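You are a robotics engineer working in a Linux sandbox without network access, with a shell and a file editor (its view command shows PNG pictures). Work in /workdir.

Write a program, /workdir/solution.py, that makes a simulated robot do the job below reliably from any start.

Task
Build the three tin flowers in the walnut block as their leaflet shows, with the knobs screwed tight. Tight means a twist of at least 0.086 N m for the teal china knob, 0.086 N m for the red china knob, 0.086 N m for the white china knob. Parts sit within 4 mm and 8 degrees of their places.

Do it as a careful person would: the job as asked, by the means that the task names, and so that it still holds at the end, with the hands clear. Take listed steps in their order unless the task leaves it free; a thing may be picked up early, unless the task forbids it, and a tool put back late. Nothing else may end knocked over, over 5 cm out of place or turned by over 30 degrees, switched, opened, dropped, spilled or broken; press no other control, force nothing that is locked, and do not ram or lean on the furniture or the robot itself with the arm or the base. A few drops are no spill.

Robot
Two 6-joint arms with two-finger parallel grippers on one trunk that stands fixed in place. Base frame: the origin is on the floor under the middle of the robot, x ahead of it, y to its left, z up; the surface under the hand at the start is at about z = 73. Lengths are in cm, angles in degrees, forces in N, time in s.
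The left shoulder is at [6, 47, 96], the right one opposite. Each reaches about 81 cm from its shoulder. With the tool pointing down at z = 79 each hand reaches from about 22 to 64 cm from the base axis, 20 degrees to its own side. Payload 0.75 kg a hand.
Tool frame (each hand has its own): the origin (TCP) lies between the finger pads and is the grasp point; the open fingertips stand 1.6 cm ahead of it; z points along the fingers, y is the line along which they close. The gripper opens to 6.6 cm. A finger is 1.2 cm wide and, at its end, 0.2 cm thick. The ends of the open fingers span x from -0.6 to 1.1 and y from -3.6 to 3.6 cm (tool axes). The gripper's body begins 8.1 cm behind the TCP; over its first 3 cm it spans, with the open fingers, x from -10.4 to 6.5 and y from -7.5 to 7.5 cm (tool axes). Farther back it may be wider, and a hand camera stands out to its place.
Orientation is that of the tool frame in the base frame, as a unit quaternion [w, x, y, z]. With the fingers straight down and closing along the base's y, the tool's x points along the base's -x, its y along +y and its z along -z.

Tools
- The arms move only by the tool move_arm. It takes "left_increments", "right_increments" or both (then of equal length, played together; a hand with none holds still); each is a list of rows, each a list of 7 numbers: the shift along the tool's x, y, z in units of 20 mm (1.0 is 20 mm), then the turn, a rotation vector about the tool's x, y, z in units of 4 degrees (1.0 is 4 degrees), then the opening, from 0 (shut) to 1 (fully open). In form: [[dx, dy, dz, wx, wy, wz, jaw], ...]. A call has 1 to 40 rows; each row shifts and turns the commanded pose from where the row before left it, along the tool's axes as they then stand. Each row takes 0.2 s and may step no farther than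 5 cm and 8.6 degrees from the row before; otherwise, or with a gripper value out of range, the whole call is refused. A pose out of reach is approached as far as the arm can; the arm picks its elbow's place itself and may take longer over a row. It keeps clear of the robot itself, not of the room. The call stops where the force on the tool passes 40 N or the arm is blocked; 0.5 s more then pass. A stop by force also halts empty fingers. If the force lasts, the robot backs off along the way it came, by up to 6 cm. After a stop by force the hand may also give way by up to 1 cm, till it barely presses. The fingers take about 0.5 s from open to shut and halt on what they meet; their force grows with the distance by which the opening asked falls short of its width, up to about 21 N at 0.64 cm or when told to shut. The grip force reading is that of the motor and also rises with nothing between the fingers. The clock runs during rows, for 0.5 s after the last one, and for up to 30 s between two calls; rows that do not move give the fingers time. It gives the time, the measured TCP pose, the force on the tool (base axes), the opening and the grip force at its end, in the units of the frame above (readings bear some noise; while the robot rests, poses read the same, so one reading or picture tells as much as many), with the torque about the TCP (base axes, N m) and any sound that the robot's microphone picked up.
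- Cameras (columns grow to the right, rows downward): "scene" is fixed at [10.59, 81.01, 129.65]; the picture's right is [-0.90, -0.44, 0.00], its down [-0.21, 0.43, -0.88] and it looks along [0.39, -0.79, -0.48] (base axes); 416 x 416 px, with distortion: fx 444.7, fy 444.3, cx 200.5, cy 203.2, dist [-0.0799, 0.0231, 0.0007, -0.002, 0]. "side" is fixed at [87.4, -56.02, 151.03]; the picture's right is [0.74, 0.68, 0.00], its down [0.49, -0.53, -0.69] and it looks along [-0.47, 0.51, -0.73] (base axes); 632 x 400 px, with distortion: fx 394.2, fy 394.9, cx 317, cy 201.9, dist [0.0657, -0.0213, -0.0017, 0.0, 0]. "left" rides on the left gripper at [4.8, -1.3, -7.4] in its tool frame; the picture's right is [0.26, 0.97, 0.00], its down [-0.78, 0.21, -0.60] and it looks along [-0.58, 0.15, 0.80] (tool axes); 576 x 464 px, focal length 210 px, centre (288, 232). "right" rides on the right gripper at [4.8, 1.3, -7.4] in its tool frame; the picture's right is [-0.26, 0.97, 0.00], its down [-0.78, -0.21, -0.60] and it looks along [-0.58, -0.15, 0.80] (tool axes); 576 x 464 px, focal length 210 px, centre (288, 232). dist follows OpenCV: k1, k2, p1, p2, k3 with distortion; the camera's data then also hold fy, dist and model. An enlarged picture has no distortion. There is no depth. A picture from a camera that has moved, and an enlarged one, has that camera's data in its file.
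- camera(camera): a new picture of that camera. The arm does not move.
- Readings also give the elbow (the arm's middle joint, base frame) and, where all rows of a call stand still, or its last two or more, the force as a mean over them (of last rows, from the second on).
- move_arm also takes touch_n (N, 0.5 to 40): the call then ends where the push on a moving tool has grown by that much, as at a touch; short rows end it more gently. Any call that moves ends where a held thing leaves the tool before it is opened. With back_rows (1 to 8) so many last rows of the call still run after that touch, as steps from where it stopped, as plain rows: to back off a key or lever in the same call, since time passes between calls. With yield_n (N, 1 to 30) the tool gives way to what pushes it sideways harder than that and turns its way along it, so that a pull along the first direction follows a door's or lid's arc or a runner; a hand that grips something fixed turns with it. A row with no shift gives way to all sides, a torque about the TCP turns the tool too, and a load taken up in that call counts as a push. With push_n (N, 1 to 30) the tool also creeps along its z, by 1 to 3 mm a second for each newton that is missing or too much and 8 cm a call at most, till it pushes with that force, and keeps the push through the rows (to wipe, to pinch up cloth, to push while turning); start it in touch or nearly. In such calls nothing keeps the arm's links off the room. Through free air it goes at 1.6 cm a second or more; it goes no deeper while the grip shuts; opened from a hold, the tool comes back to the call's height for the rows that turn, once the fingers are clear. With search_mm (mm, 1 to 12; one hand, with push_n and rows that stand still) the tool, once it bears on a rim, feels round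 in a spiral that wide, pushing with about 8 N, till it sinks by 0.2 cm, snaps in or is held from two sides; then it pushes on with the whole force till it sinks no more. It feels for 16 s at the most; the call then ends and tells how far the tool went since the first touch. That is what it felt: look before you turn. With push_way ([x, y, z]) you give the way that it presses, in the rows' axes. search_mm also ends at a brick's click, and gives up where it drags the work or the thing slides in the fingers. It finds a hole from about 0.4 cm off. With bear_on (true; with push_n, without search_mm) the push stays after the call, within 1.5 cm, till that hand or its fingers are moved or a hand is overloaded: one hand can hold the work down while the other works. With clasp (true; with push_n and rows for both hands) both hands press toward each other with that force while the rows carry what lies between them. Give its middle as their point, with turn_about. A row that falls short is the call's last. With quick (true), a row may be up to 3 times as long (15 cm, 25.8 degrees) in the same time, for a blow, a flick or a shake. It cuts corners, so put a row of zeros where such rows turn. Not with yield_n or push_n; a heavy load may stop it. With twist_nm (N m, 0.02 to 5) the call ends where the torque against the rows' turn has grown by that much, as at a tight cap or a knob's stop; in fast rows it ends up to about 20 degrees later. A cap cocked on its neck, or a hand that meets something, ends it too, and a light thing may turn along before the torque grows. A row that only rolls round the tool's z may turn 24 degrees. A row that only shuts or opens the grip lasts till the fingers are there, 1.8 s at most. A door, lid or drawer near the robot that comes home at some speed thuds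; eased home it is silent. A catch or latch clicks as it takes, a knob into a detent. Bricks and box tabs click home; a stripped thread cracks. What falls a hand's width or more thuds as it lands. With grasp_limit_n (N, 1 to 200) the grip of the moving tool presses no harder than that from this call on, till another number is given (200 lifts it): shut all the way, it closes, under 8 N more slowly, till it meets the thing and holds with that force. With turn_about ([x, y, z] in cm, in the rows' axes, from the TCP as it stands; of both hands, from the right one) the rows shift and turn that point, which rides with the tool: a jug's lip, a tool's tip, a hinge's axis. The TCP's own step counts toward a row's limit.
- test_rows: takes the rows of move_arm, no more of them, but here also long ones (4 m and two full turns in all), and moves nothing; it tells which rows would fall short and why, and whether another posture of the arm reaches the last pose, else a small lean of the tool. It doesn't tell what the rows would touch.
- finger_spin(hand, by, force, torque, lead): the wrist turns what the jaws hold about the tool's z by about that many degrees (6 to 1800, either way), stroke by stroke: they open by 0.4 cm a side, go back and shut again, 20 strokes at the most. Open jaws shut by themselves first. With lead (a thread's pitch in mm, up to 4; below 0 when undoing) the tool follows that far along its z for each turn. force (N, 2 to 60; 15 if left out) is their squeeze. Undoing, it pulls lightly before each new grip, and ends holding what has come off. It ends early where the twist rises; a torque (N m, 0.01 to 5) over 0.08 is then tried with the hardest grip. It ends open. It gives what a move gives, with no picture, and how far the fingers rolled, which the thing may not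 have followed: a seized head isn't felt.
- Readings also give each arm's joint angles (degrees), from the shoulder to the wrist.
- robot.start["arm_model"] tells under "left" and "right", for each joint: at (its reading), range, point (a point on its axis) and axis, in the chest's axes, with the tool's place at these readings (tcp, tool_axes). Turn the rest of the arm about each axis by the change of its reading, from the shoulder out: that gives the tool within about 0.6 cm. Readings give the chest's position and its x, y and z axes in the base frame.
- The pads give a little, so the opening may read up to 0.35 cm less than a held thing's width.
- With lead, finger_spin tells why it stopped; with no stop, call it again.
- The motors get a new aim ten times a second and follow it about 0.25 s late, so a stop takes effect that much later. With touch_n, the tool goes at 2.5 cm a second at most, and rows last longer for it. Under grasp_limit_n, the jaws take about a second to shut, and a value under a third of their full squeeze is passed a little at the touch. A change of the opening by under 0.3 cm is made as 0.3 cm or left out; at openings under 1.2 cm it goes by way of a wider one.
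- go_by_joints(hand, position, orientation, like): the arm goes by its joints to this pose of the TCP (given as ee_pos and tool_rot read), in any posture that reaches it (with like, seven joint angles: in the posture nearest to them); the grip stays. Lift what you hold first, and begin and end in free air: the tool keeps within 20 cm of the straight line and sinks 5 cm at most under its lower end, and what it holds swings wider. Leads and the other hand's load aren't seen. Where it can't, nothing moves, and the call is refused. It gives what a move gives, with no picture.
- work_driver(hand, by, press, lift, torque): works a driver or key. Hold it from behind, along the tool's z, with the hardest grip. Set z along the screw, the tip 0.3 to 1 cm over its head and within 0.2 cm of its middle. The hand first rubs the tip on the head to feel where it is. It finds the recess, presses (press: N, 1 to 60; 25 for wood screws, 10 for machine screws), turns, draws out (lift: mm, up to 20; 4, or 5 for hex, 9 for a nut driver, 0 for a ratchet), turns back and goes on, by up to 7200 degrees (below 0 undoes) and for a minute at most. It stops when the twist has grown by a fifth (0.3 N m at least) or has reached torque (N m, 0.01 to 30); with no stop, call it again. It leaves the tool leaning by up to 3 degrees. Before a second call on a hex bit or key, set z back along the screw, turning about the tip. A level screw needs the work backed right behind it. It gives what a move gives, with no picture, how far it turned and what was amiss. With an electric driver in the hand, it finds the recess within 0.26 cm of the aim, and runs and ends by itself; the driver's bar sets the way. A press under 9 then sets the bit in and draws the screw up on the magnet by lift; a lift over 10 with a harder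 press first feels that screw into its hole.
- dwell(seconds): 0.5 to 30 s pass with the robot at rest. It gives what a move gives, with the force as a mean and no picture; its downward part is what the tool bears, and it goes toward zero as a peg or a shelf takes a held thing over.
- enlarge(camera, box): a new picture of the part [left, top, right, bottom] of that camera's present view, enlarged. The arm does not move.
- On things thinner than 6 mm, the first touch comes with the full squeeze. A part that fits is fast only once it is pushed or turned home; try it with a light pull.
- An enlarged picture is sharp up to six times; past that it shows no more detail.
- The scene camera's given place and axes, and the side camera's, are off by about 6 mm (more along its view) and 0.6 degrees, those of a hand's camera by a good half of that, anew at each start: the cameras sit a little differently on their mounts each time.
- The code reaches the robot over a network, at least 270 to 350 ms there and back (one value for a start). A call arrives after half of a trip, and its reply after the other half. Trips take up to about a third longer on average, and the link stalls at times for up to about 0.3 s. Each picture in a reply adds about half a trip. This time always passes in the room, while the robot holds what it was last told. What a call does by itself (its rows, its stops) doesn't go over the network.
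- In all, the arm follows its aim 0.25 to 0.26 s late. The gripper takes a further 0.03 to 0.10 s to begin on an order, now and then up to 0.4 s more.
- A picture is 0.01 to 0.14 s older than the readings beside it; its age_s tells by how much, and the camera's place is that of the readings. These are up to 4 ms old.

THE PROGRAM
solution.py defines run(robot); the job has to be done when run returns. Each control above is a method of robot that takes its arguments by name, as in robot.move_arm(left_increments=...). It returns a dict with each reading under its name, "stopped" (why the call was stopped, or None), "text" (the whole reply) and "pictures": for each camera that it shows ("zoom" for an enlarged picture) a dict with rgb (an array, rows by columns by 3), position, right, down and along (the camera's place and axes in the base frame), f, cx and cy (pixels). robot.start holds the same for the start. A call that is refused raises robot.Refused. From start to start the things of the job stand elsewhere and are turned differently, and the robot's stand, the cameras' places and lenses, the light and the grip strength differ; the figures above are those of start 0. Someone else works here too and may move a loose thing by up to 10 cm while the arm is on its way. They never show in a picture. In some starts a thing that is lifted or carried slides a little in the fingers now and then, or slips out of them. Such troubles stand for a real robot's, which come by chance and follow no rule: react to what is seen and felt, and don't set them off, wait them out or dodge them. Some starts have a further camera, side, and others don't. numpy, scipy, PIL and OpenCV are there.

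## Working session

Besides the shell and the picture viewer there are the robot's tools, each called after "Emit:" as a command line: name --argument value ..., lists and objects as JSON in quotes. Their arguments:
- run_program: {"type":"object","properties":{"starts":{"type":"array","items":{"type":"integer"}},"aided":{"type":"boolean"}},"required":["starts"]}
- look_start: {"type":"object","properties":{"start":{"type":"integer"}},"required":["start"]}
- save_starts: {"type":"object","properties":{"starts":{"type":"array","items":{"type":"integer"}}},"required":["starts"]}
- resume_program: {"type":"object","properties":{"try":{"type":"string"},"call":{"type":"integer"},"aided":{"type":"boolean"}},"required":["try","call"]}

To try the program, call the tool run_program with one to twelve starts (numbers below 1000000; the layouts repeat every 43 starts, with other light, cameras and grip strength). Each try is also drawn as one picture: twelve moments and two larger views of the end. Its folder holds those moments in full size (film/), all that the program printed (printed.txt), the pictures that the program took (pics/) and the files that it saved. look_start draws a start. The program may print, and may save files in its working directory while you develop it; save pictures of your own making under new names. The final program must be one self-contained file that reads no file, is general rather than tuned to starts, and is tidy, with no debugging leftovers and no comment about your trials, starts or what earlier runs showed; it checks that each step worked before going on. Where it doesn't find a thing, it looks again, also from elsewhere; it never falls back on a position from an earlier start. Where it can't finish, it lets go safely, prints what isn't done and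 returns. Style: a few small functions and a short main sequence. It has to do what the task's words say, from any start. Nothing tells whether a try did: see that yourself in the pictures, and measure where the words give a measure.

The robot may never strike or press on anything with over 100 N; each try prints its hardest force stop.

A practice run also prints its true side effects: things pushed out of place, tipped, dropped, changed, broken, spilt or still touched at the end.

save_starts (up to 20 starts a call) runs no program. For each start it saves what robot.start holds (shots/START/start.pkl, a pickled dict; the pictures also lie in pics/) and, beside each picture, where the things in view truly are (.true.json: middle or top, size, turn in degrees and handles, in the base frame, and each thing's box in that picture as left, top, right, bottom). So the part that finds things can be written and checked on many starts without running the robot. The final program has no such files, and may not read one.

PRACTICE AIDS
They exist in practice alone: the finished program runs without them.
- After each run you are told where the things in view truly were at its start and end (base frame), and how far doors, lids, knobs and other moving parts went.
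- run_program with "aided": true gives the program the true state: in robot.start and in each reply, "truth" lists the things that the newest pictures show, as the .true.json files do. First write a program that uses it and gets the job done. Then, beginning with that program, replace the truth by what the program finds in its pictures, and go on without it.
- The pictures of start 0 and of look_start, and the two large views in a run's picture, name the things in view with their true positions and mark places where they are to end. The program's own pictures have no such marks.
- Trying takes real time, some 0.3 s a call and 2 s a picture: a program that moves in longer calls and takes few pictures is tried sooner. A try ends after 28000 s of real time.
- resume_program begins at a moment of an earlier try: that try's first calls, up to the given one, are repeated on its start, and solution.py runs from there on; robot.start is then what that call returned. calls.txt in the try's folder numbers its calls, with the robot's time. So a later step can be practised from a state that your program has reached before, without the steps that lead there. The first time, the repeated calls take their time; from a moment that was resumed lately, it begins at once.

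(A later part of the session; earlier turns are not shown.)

```bash
cd /workdir; cat src/k_skills.py
```

```text
# ---------------------------------------------------------------- measuring at close range

def measure_load(arm, view, spread):
    """Correct the pose of the held part in the hand, also if it has swung, spun or slid between the pads."""
    shape, pads, before = arm.part.shape, arm.pose @ frame(PAD), arm.pose @ arm.load
    swings = pads @ frame(rotation=euler("Y", np.arange(-60, 61, 10))) @ inverse(pads)
    slides = frame(np.outer(np.arange(-3, 1.1, 0.5), UP)) if shape.height > 3 else SPINS[[1, 2, -1, -2]]
    pose, share = fit(shape, before, [view], spread, pads)
    for _ in range(2):
        if share < 0.68:
            wider = best_fit(shape, [*swings @ pose, *pose @ slides], [view], [0.3, 0.1, 0.3, 3, 5, 8], pads)[0]
            wider = fit(shape, wider, [view], spread, pads)
            pose, share = wider if share_of(wider) > share + 0.06 else (pose, share)
    note("   held", arm.part.name, share, off(before, pose), views=[view], fits=[(shape, pose)])
    if share < 0.58:
        raise Trouble(f"the {arm.part.name} does not lie in the hand as it should")
    arm.load = inverse(arm.pose) @ pose


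def measure_base(job, base, view, slack, load=()):
    """Correct the pose of the block or of a stem, which may be off by about this slack."""
    if base is job.block:
        starts, spread, others = [base.pose], [slack, slack, 0.01, 0.01, 0.01, 5 * slack], job.solids(base)
    else:
        starts, spread = [base.pose, base.goal], [slack, slack, 0.01, 0.2, 0.2, 0.01]
        others = job.near(base.goal[:3, 3], base)
    pose, share = best_fit(base.shape, starts, [view], spread, others=[*others, *load])
    if share < 0.65:
        starts = shifted(starts[-1], grid(*[np.array([-2.5, 0, 2.5]) * slack] * 2, [0]).reshape(-1, 3))
        pose, share = best_fit(base.shape, [pose, *starts], [view], spread, others=[*others, *load])
    note("   base", base.name, share, off(base.pose, pose), views=[view], fits=[(base.shape, pose)])
    if share < 0.47:
        raise Trouble(f"the {base.name} is not where it should be")
    job.update(base, pose)


def inspect(job, part, views):
    """Measure how a part sits on its base; it counts as mounted only if the views show it there."""
    others = job.near(part.goal[:3, 3], part)
    if part.base is job.block:
        spread, starts = [0.07, 0.07, 0.2, 0.3, 0.3, 0.01], [part.goal]
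    else:
        spread, starts = [0.07, 0.07, 0.15, 1, 1, 7], part.goal @ SPINS[:len(SPINS) // symmetry(part.shape)]
    if part.shape is KNOB:
        starts = np.r_[starts, shifted(starts, -UP * THREAD)]
    pose, share = best_fit(part.shape, starts, views, spread, others=others)
    part.mounted = share > 0.55
    if part.mounted:
        job.update(part, pose)
    note("   sits", part.name, share, part.mounted and misfit(part), views=views, fits=[(part.shape, pose)])
    return part.mounted


def misfit(part):
    """How high a mounted part is over its seat, and by what angle it is turned from it."""
    error = inverse(part.goal) @ part.pose
    return error[2, 3], 0 if part.shape in ROUND else wrap(heading_of(error[:3, 0]), 360 / part.shape.fold)


def check_seat(job, arm, part):
    """Inspect a part from where the hand is, and from elsewhere if it does not show."""
    if not inspect(job, part, [zoom(arm, apply(part.goal, part.shape.corners), 1.5)]):
        if not inspect(job, part, look_at(job, part.shape, part.goal, 2)):
            raise Trouble(f"the {part.name} is not on its seat")


# ---------------------------------------------------------------- taking up and setting down

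def close_on(arm, tool, thickness):
    """From a little way back, bring the open fingers to a pose and shut them on something this thick."""
    arm.line(backed(tool, 1.5))
    arm.line(tool, 1)
    arm.settle(tool, PAD)
    note("   at", apply(arm.pose, PAD) - apply(tool, PAD))
    arm.grip(0)
    arm.grip(0)
    note("   width", arm.width)
    if not -0.6 < arm.width - thickness < 0.3:
        raise Trouble("the fingers did not close on the part as they should")


def let_go(arm, opening):
    """Open the fingers and draw them back."""
    arm.part = None
    arm.grip(opening)
    arm.line(within_reach(arm, backed(arm.pose, 4)))


def pick(job, arm, part, index):
    """Take a loose part up with one of its grasps."""
    grasps, openings, _ = grasps_of(part.shape)
    opening, tool = openings[index[0], 0, 0], part.pose @ grasps[index]
    note("pick", part.name, arm.side, part.pose[:3, 3], "tilt", tilt_of(part.pose), "lean", LEANS[index[1]], "az", HEADINGS[index[2]])
    travel(job, arm, backed(off_ground(tool, opening), 4), opening)
    views = [zoom(arm, apply(part.pose, part.shape.corners), 1.2)]
    others = job.near(part.pose[:3, 3], part) + [(RACK, frame())]
    pose, share = fit_lying(part.shape, part.pose, views, others, 0.25)
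    note("   seen", share, off(part.pose, pose), views=views, fits=[(part.shape, pose)])
    if share < 0.45:
        raise Trouble(f"the {part.name} is not where it was")
    part.pose = pose
    tool = off_ground(most_like(pose @ SPINS @ grasps[index], tool), opening)
    close_on(arm, tool, HOLDS[part.shape][index[0]][1])
    arm.part, arm.load, arm.opening = part, inverse(arm.pose) @ pose, opening
    arm.line(shifted(arm.pose, UP * 3), 1)
    measure_load(arm, zoom(arm, apply(arm.pose @ arm.load, part.shape.corners), 0.8), [0.15, 0.1, 0.1, 1.5, 2, 5])
    rise = (arm.pose @ arm.load - pose)[2, 3]
    if rise < 1.8 and tilt_of(pose) < 5:
        arm.line(shifted(arm.pose, UP * -rise), 1, free=False)
        let_go(arm, opening)
        raise Trouble(f"the {part.name} slides in the fingers")


def free_spot(job, part, arms):
    """A spot with room around it, well away from the table's edges, and handy for these arms."""
    spots = GROUND[::3, ::3].reshape(-1, 3)
    inland = (TABLE_SIDES - np.c_[spots[:, :2], -spots[:, :2]]).min(1) > 5.5 + part.shape.height
    spots = spots[inland & (room(spots, [(MAT_RIM, frame())]) > 4) & (spots[:, 0] < 14) & (spots[:, 1] > -46)]
    space = room(spots, job.solids(part) + job.fixtures + job.reserved)
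    costs = (7.5 - space).clip(0) ** 2 / 3 + 0.03 * length(spots - part.pose[:3, 3])
    for arm in arms:
        costs += (np.abs(length((spots - apply(arm.base, arm.shoulder))[:, :2]) - 43) - 7).clip(0) ** 2 / 60
    return spots[costs.argmin()] + UP * floor(spots[costs.argmin()])


def set_down(job, arm, spot):
    """Put the held part down at a spot: upright if the arm can, else so that it will be easier to take up."""
    part, poses = arm.part, resting(arm.part.shape, arm.load, spot)
    tools = poses @ inverse(arm.load)
    outward = poses[..., :3, 2] @ unit((spot - apply(arm.base, arm.shoulder)) * [1, 1, 0])
    costs = handling(arm, tools, arm.opening, job.obstacles()) + untidiness(part.shape, LEANS[:, None]) + 2 * outward
    turning = np.abs(arm.solve(tools)[..., 5] - arm.joints[5]) / 400
    index = cheapest([(arm, costs + turning)])[1]
    note("set down", part.name, spot, LEANS[index[0]], costs[index])
    tool = off_ground(tools[index], arm.opening)
    travel(job, arm, shifted(tool, UP * 2))
    arm.line(shifted(tool, UP * -0.1), 0.5, free=False)
    part.pose = arm.pose @ arm.load
    part.pose = frame([*part.pose[:2, 3], poses[index][2, 3] - 0.05], poses[index][:3, :3])
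    let_go(arm, arm.opening)
    return LEANS[index[0]] == 0


def picking(job, part):
    """For each arm, the cost of taking a part up with each of its grasps."""
    grasps, openings, costs = grasps_of(part.shape)
    tree = job.obstacles(part)
    return {arm: handling(arm, part.pose @ grasps, openings, tree) + costs for arm in job.arms}


def staging(job, part, arm, spot):
    """For each grasp, the cost of setting a part down at a spot."""
    grasps, openings, _ = grasps_of(part.shape)
    costs = handling(arm, frame(spot) @ grasps, openings, job.obstacles(part)).min(2, keepdims=True)
    return np.min([np.roll(costs, round(tilt / 7.5), 1) + untidiness(part.shape, tilt) for tilt in LEANS], 0)


def shift_part(job, part, options):
    """Move a part by the cheapest of these options: an arm and a spot, with the cost of each grasp."""
    (arm, spot), index = cheapest(options)
    pick(job, arm, part, index)
    if not set_down(job, arm, spot) and not examine(job, part):
        raise Trouble(f"the {part.name} is not where it was set down")


# ---------------------------------------------------------------- bringing the block within reach

FINGERTIP = np.array([0.63, 0, 1.67])
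PRESS = 1.1  # how far below the block's top the fingertips are aimed, so that they bear on it
# Tool poses in the block's frame, with the fingertips at the mouths of two neighbouring holes.
PINCHES = frame(grid([-3.6, 3.6], [0], [3.8]), pointing(np.array([[-90], [90]]), [20, 30, 40])) @ frame(-FINGERTIP)
PINCH_COSTS = np.array([3, 0, 0])  # by lean: at the greater ones, the fingertips' corners find the holes more easily


def working_place(job):
    """A place for the block, across the near side of the mat, where each stem lies straight under one of the hands."""
    x, y, _ = np.mean([apply(arm.base, arm.shoulder) for arm in job.arms], 0)
    yaw = 90 * np.sign(job.block.pose[1, 0] + 1e-9)
    return frame([max(x + 26, 5.7 - MAT_SIDES[0]), y - 3, 0], yawed(yaw))


def in_the_way(job, place):
    """A part that lies where the block is to pass or to stand; None if there is none."""
    for part in job.parts:
        if part.pose is not None and not part.mounted:
            corners = apply(part.pose, part.shape.corners)
            if room(corners, job.reserved).min() < 1.5 or room(corners, [(BLOCK, place)]).min() < 3:
                return part


def pinch_holes(arm, tool):
    """Press the fingertips into two holes of the block and shut them; True if they have a hold."""
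    arm.line(shifted(tool, UP * 0.8))
    arm.settle(shifted(tool, UP * 0.8), FINGERTIP)
    arm.line(shifted(tool, UP * -PRESS), 0.3, free=False)
    arm.grip(0)
    note("   pinch", arm.width, apply(arm.pose, FINGERTIP) - apply(tool, FINGERTIP))
    return 5 < arm.width < 6.3


def slide_block(job, arm, pinch, place):
    """Slide the pinched block toward a place, a little at a time, for as long as the fingertips stay in its holes."""
    poses, seated = between(job.block.pose, place, 0.8, 2), apply(arm.pose, FINGERTIP)[2]
    for stretch in np.array_split(poses, len(poses) // 3 + 1):
        try:
            arm.follow(arm.solve(shifted(stretch @ pinch, UP * -PRESS)), free=False)
        except Trouble:
            note("   slipped")
            return
        reached = arm.pose @ inverse(pinch)
        job.update(job.block, frame(reached[:3, 3] * [1, 1, 0], yawed(heading_of(reached[:3, 0]))))
        note("   dragged", off(stretch[-1], reached), arm.width, apply(arm.pose, FINGERTIP)[2] - seated)
        if apply(arm.pose, FINGERTIP)[2] > seated + 0.25 or arm.width < 5:
            return


def drag_block(job, place):
    """Pinch the block by two of its holes, and slide it as far toward a place as one arm can."""
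    start, path, tree = job.block.pose, between(job.block.pose, place, 2, 6), job.obstacles(job.block)
    way = [backed(start @ PINCHES, 4), start @ PINCHES] + [pose @ PINCHES for pose in path]
    short = np.linspace(20, 0, len(path)).reshape(-1, 1, 1, 1) + PINCH_COSTS
    arm, (last, *index) = cheapest((arm, effort(arm, way, 6.6, tree)[2:] + short) for arm in job.arms)
    pinch = PINCHES[tuple(index)]
    note("drag", arm.side, last, len(path), index)
    travel(job, arm, shifted(start @ pinch, UP * 4), 6.6)
    measure_base(job, job.block, zoom(arm, [apply(start @ pinch, FINGERTIP)], 7), 0.3)
    if pinch_holes(arm, job.block.pose @ pinch):
        slide_block(job, arm, pinch, path[last])
    arm.grip(6.6)
    arm.line(within_reach(arm, shifted(arm.pose, UP * 7)))
    measure_base(job, job.block, snap(arm), 0.5)
    if length(apply(job.block.pose, BLOCK.corners) - apply(start, BLOCK.corners)).max() < 1.5:
        arm.mishaps += [start @ pinch] * 2


def bring_block(job):
    place = working_place(job)
    for _ in range(30):
        if length(apply(job.block.pose, BLOCK.corners) - apply(place, BLOCK.corners)).max() < 2.2:
            job.reserved = []
            return
        job.reserved = [(BLOCK, pose) for pose in (job.block.pose, *between(job.block.pose, place, 3, 10))]
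        part = in_the_way(job, place)
        if part is None:
            drag_block(job, place)
            continue
        spots = {arm: free_spot(job, part, [arm]) for arm in job.arms}
        shift_part(job, part, [((arm, spots[arm]), costs + staging(job, part, arm, spots[arm]))
                               for arm, costs in picking(job, part).items()])
    raise Trouble("the block does not get to its place")


# ---------------------------------------------------------------- mounting a part

def by_symmetry(shape, costs):
    """The least of the costs of all grasps that hold a part alike."""
    return np.tile(costs.reshape(*costs.shape[:2], symmetry(shape), -1).min(2), symmetry(shape))


def ways_to_fetch(job, part, mounts):
    """Options for a loose part, with each grasp's cost: an arm, and a spot to set it down at first, or None."""
    grasps, openings, unwilling = grasps_of(part.shape)
    picks, tree = picking(job, part), job.obstacles(part)
    options = [((arm, None), picks[arm] + mounts[arm]) for arm in job.arms]
    if min(costs.min() for _, costs in options) > 2.5:
        for arm in job.arms:
            for taker in job.arms:
                if np.isfinite(picks[arm].min() + mounts[taker].min()):
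                    spot = free_spot(job, part, [arm, taker])
                    onward = (handling(taker, frame(spot) @ grasps, openings, tree) + unwilling + mounts[taker]).min()
                    options.append(((arm, spot), picks[arm] + staging(job, part, arm, spot) + onward + 1.5))
    note("fetch", part.name, [(arm.side, spot is None, costs.min()) for (arm, spot), costs in options], [m.min() for m in mounts.values()])
    return options


def fetch(job, part):
    """Get a part, or a like one, into a hand that can mount it, by way of a free spot if it must be gripped anew."""
    grasps, openings, _ = grasps_of(part.shape)
    tree = job.obstacles(part)
    mounts = {arm: by_symmetry(part.shape, mounting(arm, part, part.goal @ grasps, openings, tree).min(0))
              for arm in job.arms}
    alike = [other for other in job.parts if (other.shape, other.paint) == (part.shape, part.paint)]
    for _ in range(5):
        ways = {other: ways_to_fetch(job, other, mounts) for other in alike
                if other.pose is not None and not other.mounted}
        if not ways:
            raise Trouble(f"the {part.name} is not in sight")
        best = min(ways, key=lambda other: min(costs.min() for _, costs in ways[other]))
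        part.pose, best.pose = best.pose, part.pose
        (arm, spot), index = cheapest(ways[best])
        if spot is None:
            pick(job, arm, part, index)
            return arm
        shift_part(job, part, ways[best])
    raise Trouble(f"the {part.name} cannot be brought into a good grasp")


def choose_seat(job, arm):
    """The handiest turn at which the held part sits right: its seat so turned, and the height of letting go."""
    part = arm.part
    spins = SPINS if part.shape in ROUND else SPINS[::len(SPINS) // part.shape.fold]
    tools = part.goal @ spins @ inverse(arm.load)
    costs = mounting(arm, part, tools, arm.opening, job.obstacles())
    level, spin = cheapest([(arm, costs + np.abs(arm.solve(tools)[:, 5] - arm.joints[5]) / 600)])[1]
    note("   seat", costs[level, spin], "release", release_heights(part)[level], "heading", heading_of(-tools[spin, :3, 0]))
    return part.seat @ spins[spin], release_heights(part)[level]


def over_seat(arm, seat, height):
    """The tool pose at which the held part is at a height over its seat."""
    return arm.part.base.pose @ seat @ frame(UP * height) @ inverse(arm.load)


def line_up(job, arm):
    """With the held part standing off its base, measure where both truly are; True if the part is upright."""
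    part, held = arm.part, arm.pose @ arm.load
    view = zoom(arm, np.r_[apply(held, part.shape.corners), apply(part.goal, [[0, 0, 0], [0, 0, part.entry]])], 1.2)
    measure_load(arm, view, [0.1, 0.05, 0.05, 1, 1.5, 3])
    held = arm.pose @ arm.load
    measure_base(job, part.base, view, 0.15, [(part.shape, held)])
    return tilt_of(held) < 7


def lifts_flower(job, arm):
    """Lift the held knob a little; True if the flower rises with it, as it does once the thread has caught."""
    pressed = arm.pose
    arm.line(shifted(pressed, UP * 1.2))
    rise = (arm.pose - pressed)[2, 3]
    tin = next(part for part in job.parts if part.base is arm.part.base and part.shape is TIN)
    views, others = [zoom(arm, apply(tin.pose, TIN.corners), 2)], [(KNOB, arm.pose @ arm.load)]
    stayed, risen = (fit(TIN, shifted(tin.pose, UP * z), views, [0.15, 0.15, 0.15, 2, 2, 4], others=others)
                     for z in (0, rise))
    note("   lifts?", rise, stayed[1], risen[1], off(tin.pose, stayed[0]), off(tin.pose, risen[0]), views=views, fits=[(TIN, max(stayed, risen, key=share_of)[0])])
    return max(stayed, risen, key=share_of)[0][2, 3] > tin.pose[2, 3] + rise / 2


def press_on(arm, tool):
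    """Press the held part lightly on past a tool pose, at which it meets its base; True if it goes on."""
    foot = arm.load[:3, 3]
    arm.line(shifted(tool, UP * 1.5))
    arm.line(shifted(tool, UP * 0.5))
    arm.settle(shifted(tool, UP * 0.5), foot)
    note("   above", apply(arm.pose, foot) - apply(tool, foot))
    for depth in (0.8, 1.2):
        arm.line(shifted(tool, UP * -depth), 0.3, free=False)
        sunk = (apply(tool, foot) - apply(arm.pose, foot))[2]
        note("   engage", apply(arm.pose, foot) - apply(tool, foot), arm.reply[arm.side + "_force"], arm.width)
        if sunk > min(0.62 * depth, 0.75 * arm.part.entry):
            return True
        if sunk < 0.25:
            break
    return False


def lead_down(arm, seat, height):
    """Lead the held part down to a height over its seat; True if the hand got there without being held back."""
    tool = over_seat(arm, seat, height - 0.1)
    arm.line(tool, 0.6, free=False)
    lag = apply(arm.pose, arm.load[:3, 3]) - apply(tool, arm.load[:3, 3])
    note("   home", lag, arm.reply[arm.side + "_force"], arm.width, arm.joints)
    return length(lag[:2]) < 0.6 and lag[2] < 1.1


def engage(job, arm, seat, height):
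    """Bring the held part onto its base and down to a height over its seat; if it does not go, lift it off."""
    part, tool = arm.part, over_seat(arm, seat, arm.part.entry)
    went_on = press_on(arm, tool)
    if not went_on and part.shape is KNOB:
        went_on = lifts_flower(job, arm)
    if went_on and (lead_down(arm, seat, height) or part.base is not job.block):
        return True
    arm.mishaps.append(tool)
    arm.line(shifted(tool, UP * 2), 1)
    return False


def leave(job, arm):
    """Let go of the held part at its seat, and check that it is there."""
    part = arm.part
    part.pose, part.mounted = part.goal, True
    let_go(arm, arm.opening)
    check_seat(job, arm, part)


def mount(job, arm):
    """Lead the held part into its hole or over its stem."""
    for _ in range(7):
        seat, height = choose_seat(job, arm)
        travel(job, arm, stand_off(over_seat(arm, seat, arm.part.entry)))
        if line_up(job, arm) and engage(job, arm, seat, height):
            return leave(job, arm)
    raise Trouble(f"the {arm.part.name} does not go on")


def adjust(job, part):
    """Grip a mounted part again, if an arm can, to turn it right and press it home."""
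    grasps, openings, unwilling = grasps_of(part.shape)
    tools, tree = part.pose @ grasps, job.obstacles(part)
    way = [tools, backed(tools, 1.5), backed(tools, 4)]
    options = [(arm, effort(arm, way, openings, tree)[-1] + unwilling) for arm in job.arms]
    note("adjust", part.name, [costs.min() for _, costs in options])
    if min(costs.min() for _, costs in options) < 9:
        arm, index = cheapest(options)
        arm.opening = openings[index[0], 0, 0]
        travel(job, arm, backed(tools[index], 4), arm.opening)
        check_seat(job, arm, part)
        close_on(arm, most_like(part.pose @ SPINS @ grasps[index], tools[index]), HOLDS[part.shape][index[0]][1])
        arm.part, arm.load = part, inverse(arm.pose) @ part.pose
        spin = heading_of((inverse(part.goal) @ part.pose)[:3, 0]) - misfit(part)[1]
        lead_down(arm, part.seat @ frame(rotation=yawed(spin)), 0)
        leave(job, arm)


def add_part(job, part):
    if not part.mounted:
        mount(job, fetch(job, part))
    for _ in range(2):
        height, angle = misfit(part)
        if height > 0.35 or abs(angle) > 3:
            adjust(job, part)
```

```bash
cd /workdir; cat src/l_screw.py src/m_main.py; cat exp/dbg.py exp/m1.py build.sh
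```

```text
# ---------------------------------------------------------------- screwing a knob tight

KNOB_GRIP, KNOB_OPENING = 2.2, 3.4  # the TCP's height over a knob that has just caught its thread; the open jaws' width
TWIST = 0.15  # N m beyond the wrist's own friction, well over the 0.086 that count as tight
ROLL = np.eye(6)[5]  # of the joints, the one that rolls the tool


def choose_stroke(job, knob):
    """The arm and the tool pose over a knob from which the wrist can roll far, and by what angle."""
    tools, rolls = frame(apply(knob.goal, UP * KNOB_GRIP), pointing(HEADINGS)), np.arange(0, 151, 7.5)[:, None]
    way, tree, options = [shifted(tools, UP * 4), *tools @ frame(rotation=yawed(rolls))], job.obstacles(knob), []
    for arm in job.arms:
        costs = effort(arm, way, KNOB_OPENING, tree)[1:] + 150 / (rolls + 1e-3)
        options.append((arm, np.where(arm.solve(tools)[:, 5] + rolls < arm.LIMITS[1, 5] - 5, costs, np.inf)))
    arm, (roll, heading) = cheapest(options)
    note("stroke", knob.name, arm.side, HEADINGS[heading], rolls[roll], [costs.min() for _, costs in options])
    return arm, tools[heading], rolls[roll, 0]


def straddle(job, arm, knob, tool):
    """Look just where a knob is, and lower the open jaws around it; gives the tool pose so corrected."""
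    travel(job, arm, shifted(tool, UP * 4), KNOB_OPENING)
    check_seat(job, arm, knob)
    tool = shifted(tool, (knob.pose - knob.goal)[:3, 3] * [1, 1, 0])
    travel(job, arm, shifted(tool, UP * 4), KNOB_OPENING)
    arm.line(shifted(tool, UP))
    arm.line(tool, 1)
    arm.settle(tool)
    return tool


def screw(job, knob):
    """Turn a knob stroke by stroke, till two strokes running are stopped by its twist."""
    arm, tool, stroke = choose_stroke(job, knob)
    tool, stops = straddle(job, arm, knob, tool), 0
    for _ in range(int(3000 / stroke)):
        start = arm.aim.copy()
        arm.grip(0, start + ROLL * stroke, twist_nm=TWIST)
        stops = stops + 1 if arm.reply["stopped"] else 0
        note("   turn", _, stops, arm.joints[5] - start[5], arm.reply[arm.side + "_torque"][2], arm.width, arm.pose[:3, 3] - tool[:3, 3])
        if stops == 2 or arm.width < 2:
            break
        arm.grip(KNOB_OPENING, start)
        arm.settle(tool, within=0.13)
    let_go(arm, KNOB_OPENING)
    check_seat(job, arm, knob)
    if stops < 2 or misfit(knob)[0] > 0.3 - THREAD:
        raise Trouble(f"the {knob.name} is not screwed down")


def turned_by(job, knob):
    """The angles by which the leaves and the tin under a knob are turned from where the leaflet has them."""
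    parts, angles = [part for part in job.parts if part.base is knob.base and part.shape in (SLEEVE, TIN)], []
    for part in parts:
        views, others = look_at(job, *part.solid, 2 if part.shape is SLEEVE else 1), job.near(part.goal[:3, 3], part)
        starts = part.pose @ frame(rotation=yawed(np.array([0, -8, -16, -24])))
        part.pose = best_fit(part.shape, starts, views, [0.1, 0.1, 0.1, 1, 1, 4], others=others)[0]
        angles.append(wrap(misfit(part)[1] + part.lead, 360 / part.shape.fold))
        note("   turned", part.name, angles[-1], views=views, fits=[part.solid])
    return np.array(angles)


def square_up(job, knob):
    """Turn a finished flower by its knob, within the play of its stem, till its parts stand as they should."""
    angles = turned_by(job, knob)
    for limit in (4, 6):
        if np.abs(angles).max() > limit:
            arm, tool, stroke = choose_stroke(job, knob)
            straddle(job, arm, knob, tool @ frame(rotation=yawed(stroke / 2)))
            arm.grip(0)
            roll = np.clip(0.6 * (angles.min() + angles.max()), -9, 9)
            arm.send(arm.aim + np.linspace(0, ROLL * roll, 10), twist_nm=TWIST / 2)
            note("   squared", roll, arm.reply["stopped"])
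            let_go(arm, KNOB_OPENING)
            angles = turned_by(job, knob)
    if np.abs(angles).max() > 8:
        print(f"Not done: the parts under the {knob.name} are turned too far")


# ---------------------------------------------------------------- main sequence

def build(job, part):
    """Mount a part, and screw it tight if it is a knob. A bare block that was moved meanwhile is brought back first."""
    if not any(other.mounted for other in job.parts):
        bring_block(job)
    add_part(job, part)
    if part.shape is KNOB:
        screw(job, part)
        square_up(job, part)
    part.done = True


def free_hand(job, arm):
    """Set down what a hand still holds; if it has lost a part, see whether that fell onto its seat."""
    part = arm.part
    if part and arm.width > 0.2 and not part.mounted:
        near_base = length((arm.pose @ arm.load - part.goal)[:2, 3]) < 1
        rise = (part.goal - arm.pose @ arm.load)[2, 3] + part.entry + 1.5 if near_base else 3
        arm.line(within_reach(arm, shifted(arm.pose, UP * max(rise, 1))), 1)
        set_down(job, arm, free_spot(job, part, [arm]))
    else:
        let_go(arm, min(arm.width + 1.2, 6.6))
        if part:
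            inspect(job, part, look_at(job, part.shape, part.goal, 2))


def recover(job):
    """Free the hands, and look over the table again."""
    for arm in [arm for arm in job.arms if not arm.parked]:
        arm.mishaps += [arm.pose] * 2
        free_hand(job, arm)
    survey(job)


def persist(job, step, *arguments):
    """Do a step; after any trouble, recover and try once more."""
    for arm in job.arms:
        arm.mishaps.clear()
    for attempt in range(7):
        try:
            if attempt and job.fixtures:
                recover(job)
            return step(job, *arguments)
        except job.troubles as trouble:
            print("Trouble:", trouble)
            note("TROUBLE", trouble, [(arm.side, arm.joints, arm.width) for arm in job.arms if not arm.parked])
    raise Trouble("a step failed again and again")


def withdraw(job):
    """Set down whatever is still held, or else let go of it, and take both hands clear."""
    for arm in job.arms:
        with suppress(*job.troubles):
            if arm.part:
                free_hand(job, arm)
        with suppress(*job.troubles):
            if arm.part:
                let_go(arm, arm.opening)
    for arm in job.arms * 3:
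        with suppress(*job.troubles):
            park(job, [arm])


def run(robot):
    job = Job(robot)
    try:
        persist(job, survey)
        persist(job, bring_block)
        for part in job.parts:
            persist(job, build, part)
    except Trouble as trouble:
        print(f"Stopped, because {trouble}. Not done:", ", ".join(part.name for part in job.parts if not part.done))
    withdraw(job)

import pickle,time,os
np.set_printoptions(precision=2,suppress=True,linewidth=200,legacy='1.25')
DBG=dict(n=0,calls=0,job=None)
def off(a,b):
    D=inverse(a)@b;return f'd{b[:3,3]-a[:3,3]} r{turn_of(D[:3,:3]).round(1)}'
def fmt(x):
    if isinstance(x,(float,np.floating)): return f'{x:.2f}'
    if isinstance(x,(list,tuple)): return '('+' '.join(map(fmt,x))+')'
    return str(x)
def note(*a,views=(),fits=(),survey_views=None,job=None):
    if survey_views:
        Pk(open(f"job{DBG['calls']:04d}.pkl",'wb')).dump(job);pickle.dump([dumpv(v) for v in survey_views],open(f"survey{DBG['calls']:04d}.pkl",'wb'))
        a+=('block',job.block.pose[:3,3],heading_of(job.block.pose[:3,0]),'missing',[p.name for p in job.parts if p.pose is None],'tilted',[(p.name,round(float(tilt_of(p.pose)))) for p in job.parts if p.pose is not None and tilt_of(p.pose)>5])
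    tag=''
    for v in views:
        im=np.clip(v.rgb*1.15,0,255).astype('u1')
        for shape,pose in fits:
            for x,y in v.project(apply(pose,shape.edges(apply(inverse(pose),v.pose[:3,3]))[0])):
                if abs(x)+abs(y)<9999: cv2.circle(im,(int(x*16),int(y*16)),14,(255,0,255),-1,cv2.LINE_AA,4)
        DBG['n']+=1;tag+=f" #{DBG['n']}";cv2.putText(im,f"{DBG['n']} "+' '.join(map(fmt,a[:3])).strip()[:40],(5,20),0,.6,(255,255,0),2);cv2.imwrite(f"v{DBG['n']:03d}.jpg",im[...,::-1])
        pickle.dump(dict(v=dumpv(v),fits=[(NAMES[s],p) for s,p in fits],pose=v.pose,tool=v.tool),open(f"v{DBG['n']:03d}.pkl",'wb'))
    print(f"[{DBG['calls']}]",*map(fmt,a),tag,file=open('log.txt','a'),flush=True)
NAMES={v:k for k,v in list(globals().items()) if isinstance(v,Shape)}
def dumpv(v): return dict({k:x for k,x in v.__dict__.items() if k in('joints','width','focal','centre','size','in_tool')},side=v.arm.side,png=cv2.imencode('.jpg',v.rgb,[1,97])[1])
FIXTURES=RACK
class Budget(Exception): pass
class Counting:
    def __init__(s,r): s.r=r;s.start=r.start;s.Refused=r.Refused
    def __getattr__(s,n):
        def f(**k):
            DBG['calls']+=1
            if DBG['calls']>DBG.get('budget',1e9): raise Budget()
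            r=getattr(s.r,n)(**k);DBG['t']=r.get('t',DBG.get('t'))
            if 'truth' in r and r.get('pictures'): pickle.dump((DBG['calls'],r['truth']),open('truth.pkl','ab'))
            return r
        return f
class Pk(pickle.Pickler):
    def persistent_id(s,o):
        if isinstance(o,Shape): return NAMES.get(o)
        if isinstance(o,Counting): return 'robot'
        if isinstance(o,type) and o.__name__ in('Job','Part','Arm','View'): return o.__name__
    def reducer_override(s,o):
        if isinstance(o,(Job,Part,Arm,View)):
            d={k:x for k,x in o.__dict__.items() if k not in('paints','reply','troubles')}
            if isinstance(o,View): d={k:x for k,x in d.items() if k not in('rgb','fingers')}
            return object.__new__,(type(o),),d
        return NotImplemented
def checkpoint(job,tag=''):
    Pk(open(f"job{DBG['calls']:04d}.pkl",'wb')).dump(job);note('== checkpoint',tag,f"cpu {time.process_time():.0f} t {DBG.get('t')}")
def restore(robot,run,call):
    class U(pickle.Unpickler):
        def persistent_load(s,n): return robot if n=='robot' else globals()[n]
    job=U(open(f'/workdir/runs/{run}/job{call:04d}.pkl','rb')).load();DBG['calls']=call
    if robot:
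        for a in job.arms: a.read(robot.start)
    for a in job.arms: a.__dict__.setdefault('mishaps',[])
    job.robot=robot;job.troubles=(Trouble,robot.Refused,ValueError) if robot else (Trouble,)
    for p in job.parts: p.__dict__.setdefault('done',p.mounted)
    return job
_run,_persist=run,persist
STOP=None
def persist(job,step,*a):
    _persist(job,step,*a);name=a[0].name if a else step.__name__.split('_')[-1];checkpoint(job,name)
    if name==STOP: raise Trouble('test ends')
def run(robot):
    DBG['budget']=1700
    try: _run(Counting(robot))
    except Budget: print('out of budget')
#!/bin/sh
# build.sh [extra...]  -> solution.py
cat src/[a-y]_*.py "$@" > solution.py
```

```bash
cd /workdir; cat src/i_survey.py
```

```text
# ---------------------------------------------------------------- the job

# From the leaflet: the hole along the block, the stem, the leaves' turn, the spindle, and the tin's and knob's paints.
FLOWERS = {"short": (7.2, SHORT_STEM, 30, None, "brass", "white"),
           "middle": (-7.2, MIDDLE_STEM, 25, SHORT_SPINDLE, "copper", "teal"),
           "tall": (0, TALL_STEM, -20, LONG_SPINDLE, "silver", "red")}
RACK_SLOTS = [frame([12, y, 0], yawed(-90)) for y in (18, 24.5, 31)]
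THREAD = 0.6  # how far a knob goes down from where its thread catches
# A knob's many strokes drag the parts under it round a little, so they are set this far ahead of their places.
LEADS = {"short": 14, "middle": 5.5, "tall": 6}


class Part:
    """A thing of the job: where it is, and its seat in the frame of its base, the block or a stem."""

    def __init__(self, name, shape, paint, base=None, place=(0, 0, 0), yaw=0, lead=0):
        self.name, self.shape, self.paint, self.base = name, shape, paint, base
        self.seat, self.lead = frame(place, yawed(yaw + lead)), lead
        self.pose, self.mounted, self.done = None, False, False

    @property
    def goal(self):
        return self.base.pose @ self.seat

    @property
    def entry(self):
        """How high over its seat it first meets its base."""
        return self.base.shape.height - self.seat[2, 3]

    @property
    def solid(self):
        return self.shape, self.pose


def list_parts(block):
    """The parts in the leaflet's order: stems, sleeves, spindles, tins, pinions, knobs."""
    flowers = []
    for name, (hole, stem_shape, leaves, spindle, tin, knob) in FLOWERS.items():
        stem, lead = Part(f"{name} stem", stem_shape, "brass", block, (hole, 0, 1.6)), LEADS[name]
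        bloom = 5.4 + (spindle.height if spindle else 0)
        flowers.append([stem, Part(f"{name} flower's leaf sleeve", SLEEVE, "green", stem, UP * 3.2, leaves, lead),
                        spindle and Part(f"{name} flower's spindle", spindle, "green", stem, UP * 5.4),
                        Part(f"{tin} tin", TIN, tin, stem, UP * bloom, 0, lead),
                        Part(f"{name} flower's pinion", PINION, "dark", stem, UP * (bloom + 0.2), 9, lead),
                        Part(f"{knob} knob", KNOB, knob, stem, UP * (bloom + 1.4 + THREAD))])
    return [part for step in zip(*flowers) for part in step if part]


class Job:
    """The arms, and what is known of the things on the table."""

    def __init__(self, robot):
        self.robot, self.arms = robot, [Arm(robot, "left"), Arm(robot, "right")]
        self.troubles = Trouble, robot.Refused, ValueError  # the last: too little was seen to compute with
        self.block = Part("block", BLOCK, "walnut")
        self.parts, self.fixtures, self.reserved, self.surveys = list_parts(self.block), [], [], 0

    def solids(self, *but):
        """All things whose place is known, but for these and for what the hands hold."""
        left_out = [*but, *(arm.part for arm in self.arms)]
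        return [part.solid for part in (self.block, *self.parts) if part.pose is not None and part not in left_out]

    def obstacles(self, *but):
        return cKDTree(skin_of(self.solids(*but) + self.fixtures + [(MAT_RIM, frame())]))

    def near(self, point, *but):
        """The things that may hide something at this point."""
        return [solid for solid in self.solids(*but) if room(point, [solid]) < 8]

    def update(self, base, pose):
        """Take note of a new pose of the block or a stem, and of all that is mounted on it."""
        for part in self.parts:
            if part.base is base and part.mounted:
                self.update(part, pose @ inverse(base.pose) @ part.pose)
        base.pose = pose


# ---------------------------------------------------------------- moving about

# For the left arm, in the robot's frame: x, y, z, heading and lean.
LOOKOUTS = [(30, 15, 104, 0, 0), (44, 8, 98, -10, 20), (34, 16, 98, -50, -15), (42, 14, 101, -45, 8),
            (38, 26, 98, -90, 12), (40, 32, 103, -150, -5), (55, 39, 99, -126, 23), (57, 45, 103, -110, -2),
            (36, 46, 99, -56, 23), (30, 36, 98, -20, -5), (46, 24, 99, 10, 12), (55, 27, 99, 67, 3),
            (44, 36, 103, 60, -5)]
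PARKED = 26, 42, 104, 0, 0


def joints_at(arm, x, y, z, heading, lean):
    return arm.backward(frame([x, arm.sign * y, z], pointing(arm.sign * heading, lean)))


def visit(arm, joints):
    """Go straight by the joints, high over everything."""
    arm.follow(arm.sweep(arm.joints, joints))


def park(job, arms):
    for arm in arms:
        if not arm.parked:
            arm.follow(route(arm, arm.tool(joints_at(arm, *PARKED)), arm.width, job.obstacles()))
            arm.parked = True


def travel(job, arm, goal, opening=None):
    """Take a hand over everything to a pose, with the other arm out of the way."""
    park(job, [other for other in job.arms if other is not arm])
    arm.parked = False
    if opening:
        arm.jaw = min(opening / 6.6, 1)
    arm.follow(route(arm, goal, max(arm.width, arm.jaw * 6.6), job.obstacles()))


# ---------------------------------------------------------------- looking over the table

def look_around(job):
    """Pictures from all lookouts, which lie a little differently each time."""
    views, shift = [], np.array([-1.5, 2, 0, 9, 0]) * (0, 1, -0.6)[job.surveys % 3]
    job.surveys += 1
    for arm in job.arms:
        for lookout in LOOKOUTS:
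            visit(arm, joints_at(arm, *(lookout + shift)))
            views.append(snap(arm))
        visit(arm, joints_at(arm, *PARKED))
        arm.parked = True
    return views


def look_closer(job, views, spots):
    """Enlarged pictures of these spots, each from the lookouts that showed it best."""
    choices, closer = [best_views(views, spot + AROUND) for spot in spots], []
    for arm in job.arms:
        for view in views:
            mine = [spot for spot, chosen in zip(spots, choices) if view in chosen and view.arm is arm]
            if mine:
                visit(arm, view.joints)
                closer += [zoom(arm, spot + AROUND, 1.5) for spot in mine]
        visit(arm, joints_at(arm, *PARKED))
    return closer


def look_at(job, shape, pose, count):
    """Enlarged pictures of where a solid should be, from so many different sides."""
    aimed = frame(apply(pose, shape.middle), pointing(HEADINGS, np.array([[-10], [5], [20]])))
    tools, tree, views = aimed @ frame([[[[5.6, 0, -7]]], [[[8, 0, -10.5]]]]), job.obstacles(), []
    costs = {arm: effort(arm, [tools], 6.6, tree)[0] + np.reshape([0, 0.5], (2, 1, 1)) for arm in job.arms}
    for _ in range(count):
        arm, index = cheapest((arm, cost + arm.parked) for arm, cost in costs.items())
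        travel(job, arm, tools[index], 6.6)
        views.append(zoom(arm, apply(pose, shape.corners), 2.5))
        for cost in costs.values():
            cost += 5 * np.clip(1 - np.abs(wrap(HEADINGS - HEADINGS[index[2]])) / 100, 0, 1)
    return views


def free_ground(job):
    """Mask of the ground that nothing known stands on."""
    return (room(GROUND, job.fixtures + job.solids()) > 0.7) & (GROUND[..., 0] < 30)


def find_block(job, views):
    found = locate(views, "walnut", [BLOCK], room(GROUND, job.fixtures) > 0.7, [])
    if not found:
        raise Trouble("the block is not in sight")
    job.update(job.block, plate_in_front(views, found[0][1]))


def find_racked(views, stems):
    """Give each of these stems the pose in the rack, if any, at which the views show it."""
    heights = np.arange(3.5, 17, 0.25)
    for slot in RACK_SLOTS:
        rod = evidence(views, "brass", apply(slot, np.outer(heights, UP))) > 0
        for stem in stems:
            if np.mean(rod == (heights < stem.shape.height)) > 0.87:
                seen_in = best_views(views, apply(slot, stem.shape.corners))
                pose, share = fit(stem.shape, slot, seen_in, [0.1, 0.1, 0.02, 0.5, 0.5, 2], others=[(RACK, frame())])
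                stem.pose = pose if share > 0.3 else stem.pose


def find_loose(job, views, parts):
    """Give each of these parts the pose, if any, at which the views show it lying about."""
    for paint in ("green", "copper", "brass", "silver", "red", "teal", "white", "dark"):
        wanted = [part for part in parts if part.paint == paint and part.pose is None]
        if wanted:
            for shape, pose in locate(views, paint, [part.shape for part in wanted], free_ground(job), job.solids()):
                next(part for part in wanted if part.shape is shape and part.pose is None).pose = pose


def examine(job, part):
    """Look at a part that does not stand upright from all round, to tell just how it lies; False if it is not there."""
    views, supposed = look_at(job, *part.solid, 3), part.pose
    region = length((GROUND - apply(supposed, part.shape.middle))[..., :2]) < part.shape.radius + 3
    found = locate(views, part.paint, [part.shape], region, job.solids(part))
    if found:
        part.pose = found[0][1]
        if part.shape in (SHORT_SPINDLE, LONG_SPINDLE) and tilt_of(part.pose) > 45:
            part.pose = countersink_down(views, *part.solid)
    note("examine", part.name, bool(found), tilt_of(part.pose), off(supposed, part.pose), views=views, fits=[part.solid])
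    return bool(found)


def survey(job):
    """Look over the whole table, and find the block and all that is not mounted yet."""
    if job.fixtures:
        park(job, job.arms)
    views, loose = look_around(job), [part for part in job.parts if not part.mounted]
    if not job.fixtures:
        for arm in job.arms:
            arm.cast = mat_colour([view.rgb for view in views if view.arm is arm])
        calibrate(job.arms, views)
        job.fixtures = [(RACK, frame()), (LEAFLET, find_leaflet(views))]
    for part in loose:
        part.pose = None
    find_block(job, views)
    find_racked(views, [part for part in loose if part.base is job.block])
    views += look_closer(job, views, peaks(painted(views, "any", GROUND).clip(0) * free_ground(job)))
    find_loose(job, views, loose)
    note("surveyed", survey_views=views, job=job)
    for part in loose:
        if part.pose is not None and tilt_of(part.pose) > 5:
            examine(job, part)
```

```bash
cd /workdir; cat tmp/jl.py tmp/ed.py tmp/tr2.py; cat src/d_view.py; grep -n "TROUBLE" runs/037_*/log.txt | cut -c1-220
```

```text
from dat import *
import off as _o
G=_o.__dict__
exec(open('/workdir/exp/dbg.py').read(),G);globals().update({k:v for k,v in G.items() if not k.startswith('__')})
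np.set_printoptions(precision=1,suppress=True,linewidth=220,floatmode='fixed',sign=' ')
def cps(run): return {l.split('checkpoint ')[1].split(' cpu')[0]:int(l[1:l.index(']')]) for f in('printed.txt','log.txt') if os.path.exists(f'/workdir/runs/{run}/{f}') for l in open(f'/workdir/runs/{run}/{f}') if '== checkpoint' in l}
def jobat(run,name): return restore(None,run,cps(run)[name])
def vload(job,run,n):
    D=pickle.load(open(f'/workdir/runs/{run}/v{n:03d}.pkl','rb'));d=D['v'];v=View.__new__(View);v.__dict__.update(d);v.rgb=cv2.imdecode(d['png'],1);v.arm=job.arms[d['side']=='right'];v.place();return v,[(G[s],p) for s,p in D['fits']]
def sub(f,*pairs):
    f='/workdir/'+f;s=open(f).read()
    for a,b in zip(pairs[::2],pairs[1::2]):
        assert s.count(a)==1,(f,a,s.count(a))
        s=s.replace(a,b)
    open(f,'w').write(s)
def cut(f,a,b,new):
    f='/workdir/'+f;s=open(f).read();i=s.index(a);j=s.index(b,i+1) if b else len(s)
    open(f,'w').write(s[:i]+new+s[j:])
from tr import *
import re
for run in sys.argv[1:]:
    L=open(f'/workdir/runs/{run}/log.txt').read();TT=truths(run);out=[]
    for fl,kn in(('S','white'),('M','teal'),('T','red')):
        a=re.search(r'\[(\d+)\] stroke %s knob (\w+)'%kn,L);b=re.search(r'\[(\d+)\] == checkpoint %s'%kn,L)
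        if not(a and b): continue
        st={};B=None;snap={}
        for n,T in TT:
            B=next((t for t in T if 'block' in t['name']),B)
            if B is None: continue
            st.update(stack(T,B))
            if n<=int(a[1])+4: snap[0]=dict(st)
            if n<=int(b[1]): snap[1]=dict(st)
        snap[2]=st
        out.append(fl+a[2][0]+' '+' > '.join('/'.join(f'{snap[i].get(fl+k,99):.0f}' for k in('ste','sle','tin','pin')) for i in(0,2)))
    print(run,' | '.join(out))


# ---------------------------------------------------------------- pictures

def colour_of(rgb):
    """The hue, as log ratios of blue and of red to green (alike in light and shade), and the log brightness."""
    return np.log(np.maximum(rgb, 0) + 4) @ np.float32([[0, 1, 0], [-1, -1, 1], [1, 0, 0]])


def is_mat(colour):
    return (length(colour[..., :2]) < 0.07) & (colour[..., 2] > -1.1)


def is_table(colour):
    return (length(colour[..., :2] - TABLE_HUE) < 0.09) & (colour[..., 2] > -1.2)


@lru_cache(8)
def tones_of(view):
    return cv2.GaussianBlur(np.log(view.rgb.astype(np.float32) + 25), (0, 0), 0.9)


def mat_colour(pictures):
    """The mat is the bluest large thing in sight; its colour gives a camera's cast and brightness."""
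    rgb = np.concatenate([cv2.resize(picture, None, fx=0.25, fy=0.25, interpolation=cv2.INTER_AREA).reshape(-1, 3)
                          for picture in pictures]).astype(float)
    colours = colour_of(rgb[rgb.min(1) > 80])
    blueness = colours[:, 0] - colours[:, 1]
    centre = np.median(colours[blueness > np.percentile(blueness, 92)], 0)
    for _ in range(5):
        centre = np.median(colours[length((colours - centre)[:, :2]) < 0.04], 0)
    return centre.astype(np.float32)


class View:
    """A picture from a hand camera, with the state of the arm when it was taken."""

    def __init__(self, arm, picture):
        self.arm, self.joints, self.width, self.rgb = arm, arm.joints, arm.width, picture["rgb"]
        self.focal, self.centre = picture["f"], np.array([picture["cx"], picture["cy"]]) - 0.5
        self.size = np.array(self.rgb.shape[1::-1])
        axes = Rotation.from_matrix(np.transpose([picture[name] for name in ("right", "down", "along")])).as_matrix()
        self.in_tool = inverse(arm.forward(arm.joints)) @ frame(picture["position"], axes)
        self.place()

    def place(self):
        """Work out the true poses with the arm's present calibration, and mask the fingers."""
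        self.tool = self.arm.tool(self.joints)
        self.pose = self.tool @ self.in_tool @ self.arm.mount
        self.fingers = cv2.dilate(self.cover(fingers_at(self.tool, self.width)), np.ones((9, 9)))

    def project(self, points):
        local = (points - self.pose[:3, 3]) @ self.pose[:3, :3]
        return local[..., :2] / np.maximum(local[..., 2:], 0.5) * self.focal + self.centre

    def cover(self, solids):
        """Mask of the pixels that these solids cover."""
        mask = np.zeros(self.rgb.shape[:2], np.uint8)
        for shape, pose in solids:
            for corners in np.clip(self.project(apply(pose, shape.faces)), -3e4, 3e4):
                cv2.fillConvexPoly(mask, (corners * 16).astype(np.int32), 1, shift=4)
        return mask

    def takes_in(self, pixels):
        return np.all((pixels > 1) & (pixels < self.size - 2), -1)

    def shows(self, pixels):
        return self.takes_in(pixels) & (sample(self.fingers, pixels, cv2.INTER_NEAREST) == 0)

    @cached_property
    def paints(self):
        """For each pixel one bit a paint that it may show, and a last bit for the bare mat or table."""
        colour = colour_of(cv2.GaussianBlur(self.rgb.astype(np.float32), (0, 0), 0.7)) - self.arm.cast
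        colour[self.rgb.min(2) > 232] = GLARE
        polar = heading_of(colour) % 360, length(colour[..., :2]), colour[..., 2]
        masks = [np.all([(low < value) & (value < high) for value, (low, high) in zip(polar, ranges)], 0)
                 for ranges in PAINTS.values()]
        bare = [length(colour[..., :2] - TABLE_HUE * share) < 0.06 for share in (0, 0.35, 0.7, 1.05)]
        masks.append(np.any(bare, 0) & (colour[..., 2] > -0.9))
        return sum(mask.astype(np.uint16) << bit for bit, mask in enumerate(masks))

    def votes(self, paint):
        """A picture that is 1 for this paint, -1 for bare ground, a little under 0 for other things."""
        mine, bare = (self.paints >> bit & 1 > 0 for bit in (list(PAINTS).index(paint), len(PAINTS)))
        return np.where(bare, -1, np.where(mine, 1, -0.3)).astype(np.float32) * (self.fingers == 0)


def snap(arm):
    arm.whole = View(arm, arm.robot.camera(camera=arm.side)["pictures"][arm.side])
    return arm.whole


def zoom(arm, points, margin=1.0):
    """An enlarged picture that takes in these points, but for any deep inside the hand, and so many cm around them."""
    whole, in_hand = arm.whole, apply(inverse(arm.pose), points)
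    local = apply(inverse(whole.in_tool @ arm.mount), in_hand[in_hand[:, 2] >= min(-1.5, np.median(in_hand[:, 2]))])
    depths = np.maximum(local[:, 2:], 2)
    low = np.min((local[:, :2] - margin) / depths, 0) * whole.focal + whole.centre
    high = np.max((local[:, :2] + margin) / depths, 0) * whole.focal + whole.centre
    half = whole.size / 2 * np.clip(np.max((high - low) / whole.size), 1 / 6, 0.9)
    middle = np.clip((low + high) / 2, half, whole.size - half)
    window = [int(edge) for edge in np.r_[middle - half, middle + half].round()]
    return View(arm, arm.robot.enlarge(camera=arm.side, box=window)["pictures"]["zoom"])


def sample(image, pixels, how=cv2.INTER_LINEAR):
    if not pixels.size:
        return np.zeros(pixels.shape[:-1] + image.shape[2:], image.dtype)
    places = np.clip(pixels, -9, 3e4).astype(np.float32).reshape(len(pixels), -1, 2)
    values = cv2.remap(image, places, None, how, borderMode=cv2.BORDER_REPLICATE)
    return values.reshape(pixels.shape[:-1] + image.shape[2:])


def refine(residuals, values, prior, spread, noise, rounds=3):
    """Robust least squares, with each value held near its prior by its spread."""
    values = np.array(values, float)
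    for _ in range(rounds):
        errors = residuals(values) / noise
        slopes = np.array([(residuals(values + step) / noise - errors) * 1e3 for step in np.diag(spread) * 1e-3])
        start, change = (values - prior) / spread, np.zeros(len(values))
        for _ in range(4):
            weighted = slopes / (1 + (errors + change @ slopes) ** 2 / 4)
            change = -np.linalg.solve(weighted @ slopes.T + np.eye(len(values)), weighted @ errors + start)
        values += change * spread
    return values
runs/037_start216/log.txt:89:[267] TROUBLE the middle flower's leaf sleeve is not where it was ((left [-29.65  33.02  93.46  -6.55  69.43 -11.85] 2.79)) 
runs/037_start225/log.txt:232:[496] TROUBLE the fingers did not close on the part as they should ((right [ 28.    49.56  71.67  14.79  50.17 -66.89] 2.54)) 
runs/037_start230/log.txt:109:[315] TROUBLE the tall flower's leaf sleeve is not where it was ((left [-27.31  51.05  66.94  11.62  26.95 -17.63] 2.79)) 
runs/037_start230/log.txt:112:[451] TROUBLE no arm gets there without touching something () 
runs/037_start230/log.txt:115:[586] TROUBLE no arm gets there without touching something () 
runs/037_start230/log.txt:118:[720] TROUBLE no arm gets there without touching something () 
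runs/037_start230/log.txt:121:[853] TROUBLE no arm gets there without touching something () 
runs/037_start230/log.txt:124:[988] TROUBLE no arm gets there without touching something () 
runs/037_start230/log.txt:127:[1123] TROUBLE no arm gets there without touching something () 
runs/037_start232/log.txt:264:[546] TROUBLE the white knob is not where it was ((right [ 28.4   37.04  84.53  -2.62  56.59 -98.86] 3.79)) 
runs/037_start238/log.txt:177:[428] TROUBLE the middle flower's spindle is not where it was ((left [  -8.54   32.75   90.11   -0.     58.81 -139.61] 3.08)) 
runs/037_start238/log.txt:286:[714] TROUBLE the fingers did not close on the part as they should ((right [ 37.51  65.51  45.55  19.5   34.4  -24.62] 0.00)) 
runs/037_start238/log.txt:290:[809] TROUBLE no arm gets there without touching something ((left [-31.12  58.66  44.67 -10.95  61.18  33.64] 6.61)) 
runs/037_start238/log.txt:294:[914] TROUBLE no arm gets there without touching something ((right [36.43 58.43 45.48  7.3  58.03 -9.9 ] 6.61)) 
runs/037_start238/log.txt:298:[1023] TROUBLE no arm gets there without touching something ((right [41.   59.49 42.95 -0.6  59.51 13.09] 6.61)) 
runs/037_start238/log.txt:302:[1118] TROUBLE no arm gets there without touching something ((right [36.5  58.11 45.66  7.35 58.02 -9.74] 6.61)) 
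runs/037_start238/log.txt:306:[1219] TROUBLE no arm gets there without touching something ((right [41.01 59.09 43.72 -0.86 59.15 12.99] 6.61)) 
runs/037_start238/log.txt:310:[1333] TROUBLE no arm gets there without touching something ((right [ 36.08  58.64  44.74   7.48  58.55 -10.05] 6.61)) 
runs/037_start241/log.txt:254:[531] TROUBLE the hand does not get to its place ((right [ 49.29  14.48 113.37   6.71  29.1  175.35] 2.47)) 
runs/037_start242/log.txt:92:[299] TROUBLE the hand does not get to its place ((left [-70.17  53.83  52.83  44.71  52.78 -72.85] 1.46)) 
runs/037_start242/log.txt:246:[671] TROUBLE stopped in row 9 (right hand): the held thing left the tool; the commanded pose is now the measured one ((right [ 19.79  30.92  93.31 -14.2   51.89 -20.49] 0.00)) 
runs/037_start242/log.txt:346:[983] TROUBLE the hand does not get to its place ((right [ 54.79  38.99  60.96   1.9   65.76 175.31] 2.51)) 
```

```bash
cd /workdir; ls start0 start0/pics shots | head -60; ls runs | tail -30; ls runs/037_start230 | grep -v '^v' | head -50
```

```text
shots:
0
1
10
11
12
13
14
15
16
17
18
19
2
20
21
22
23
24
25
26
27
3
4
5
6
7
8
9

start0:
pics

start0/pics:
000_left.json
000_left.png
000_right.json
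000_right.png
000_scene.json
000_scene.png
000_side.json
000_side.png
035_start100
035_start104
035_start107
035_start108
035_start110
035_start155
035_start86
035_start90
035_start92
035_start94
035_start95
035_start98
036_start173
036_start179
036_start180
036_start182
036_start192
036_start198
037_start216
037_start217
037_start220
037_start222
037_start225
037_start230
037_start232
037_start234
037_start235
037_start238
037_start241
037_start242
calls.txt
film
film.png
job0138.pkl
job0199.pkl
job0225.pkl
job0248.pkl
job0273.pkl
job0292.pkl
job0313.pkl
job0451.pkl
job0586.pkl
job0720.pkl
job0853.pkl
job0988.pkl
job1123.pkl
log.txt
pics
printed.txt
solution.py
survey0138.pkl
survey0451.pkl
survey0586.pkl
survey0720.pkl
survey0853.pkl
survey0988.pkl
survey1123.pkl
truth.pkl
```

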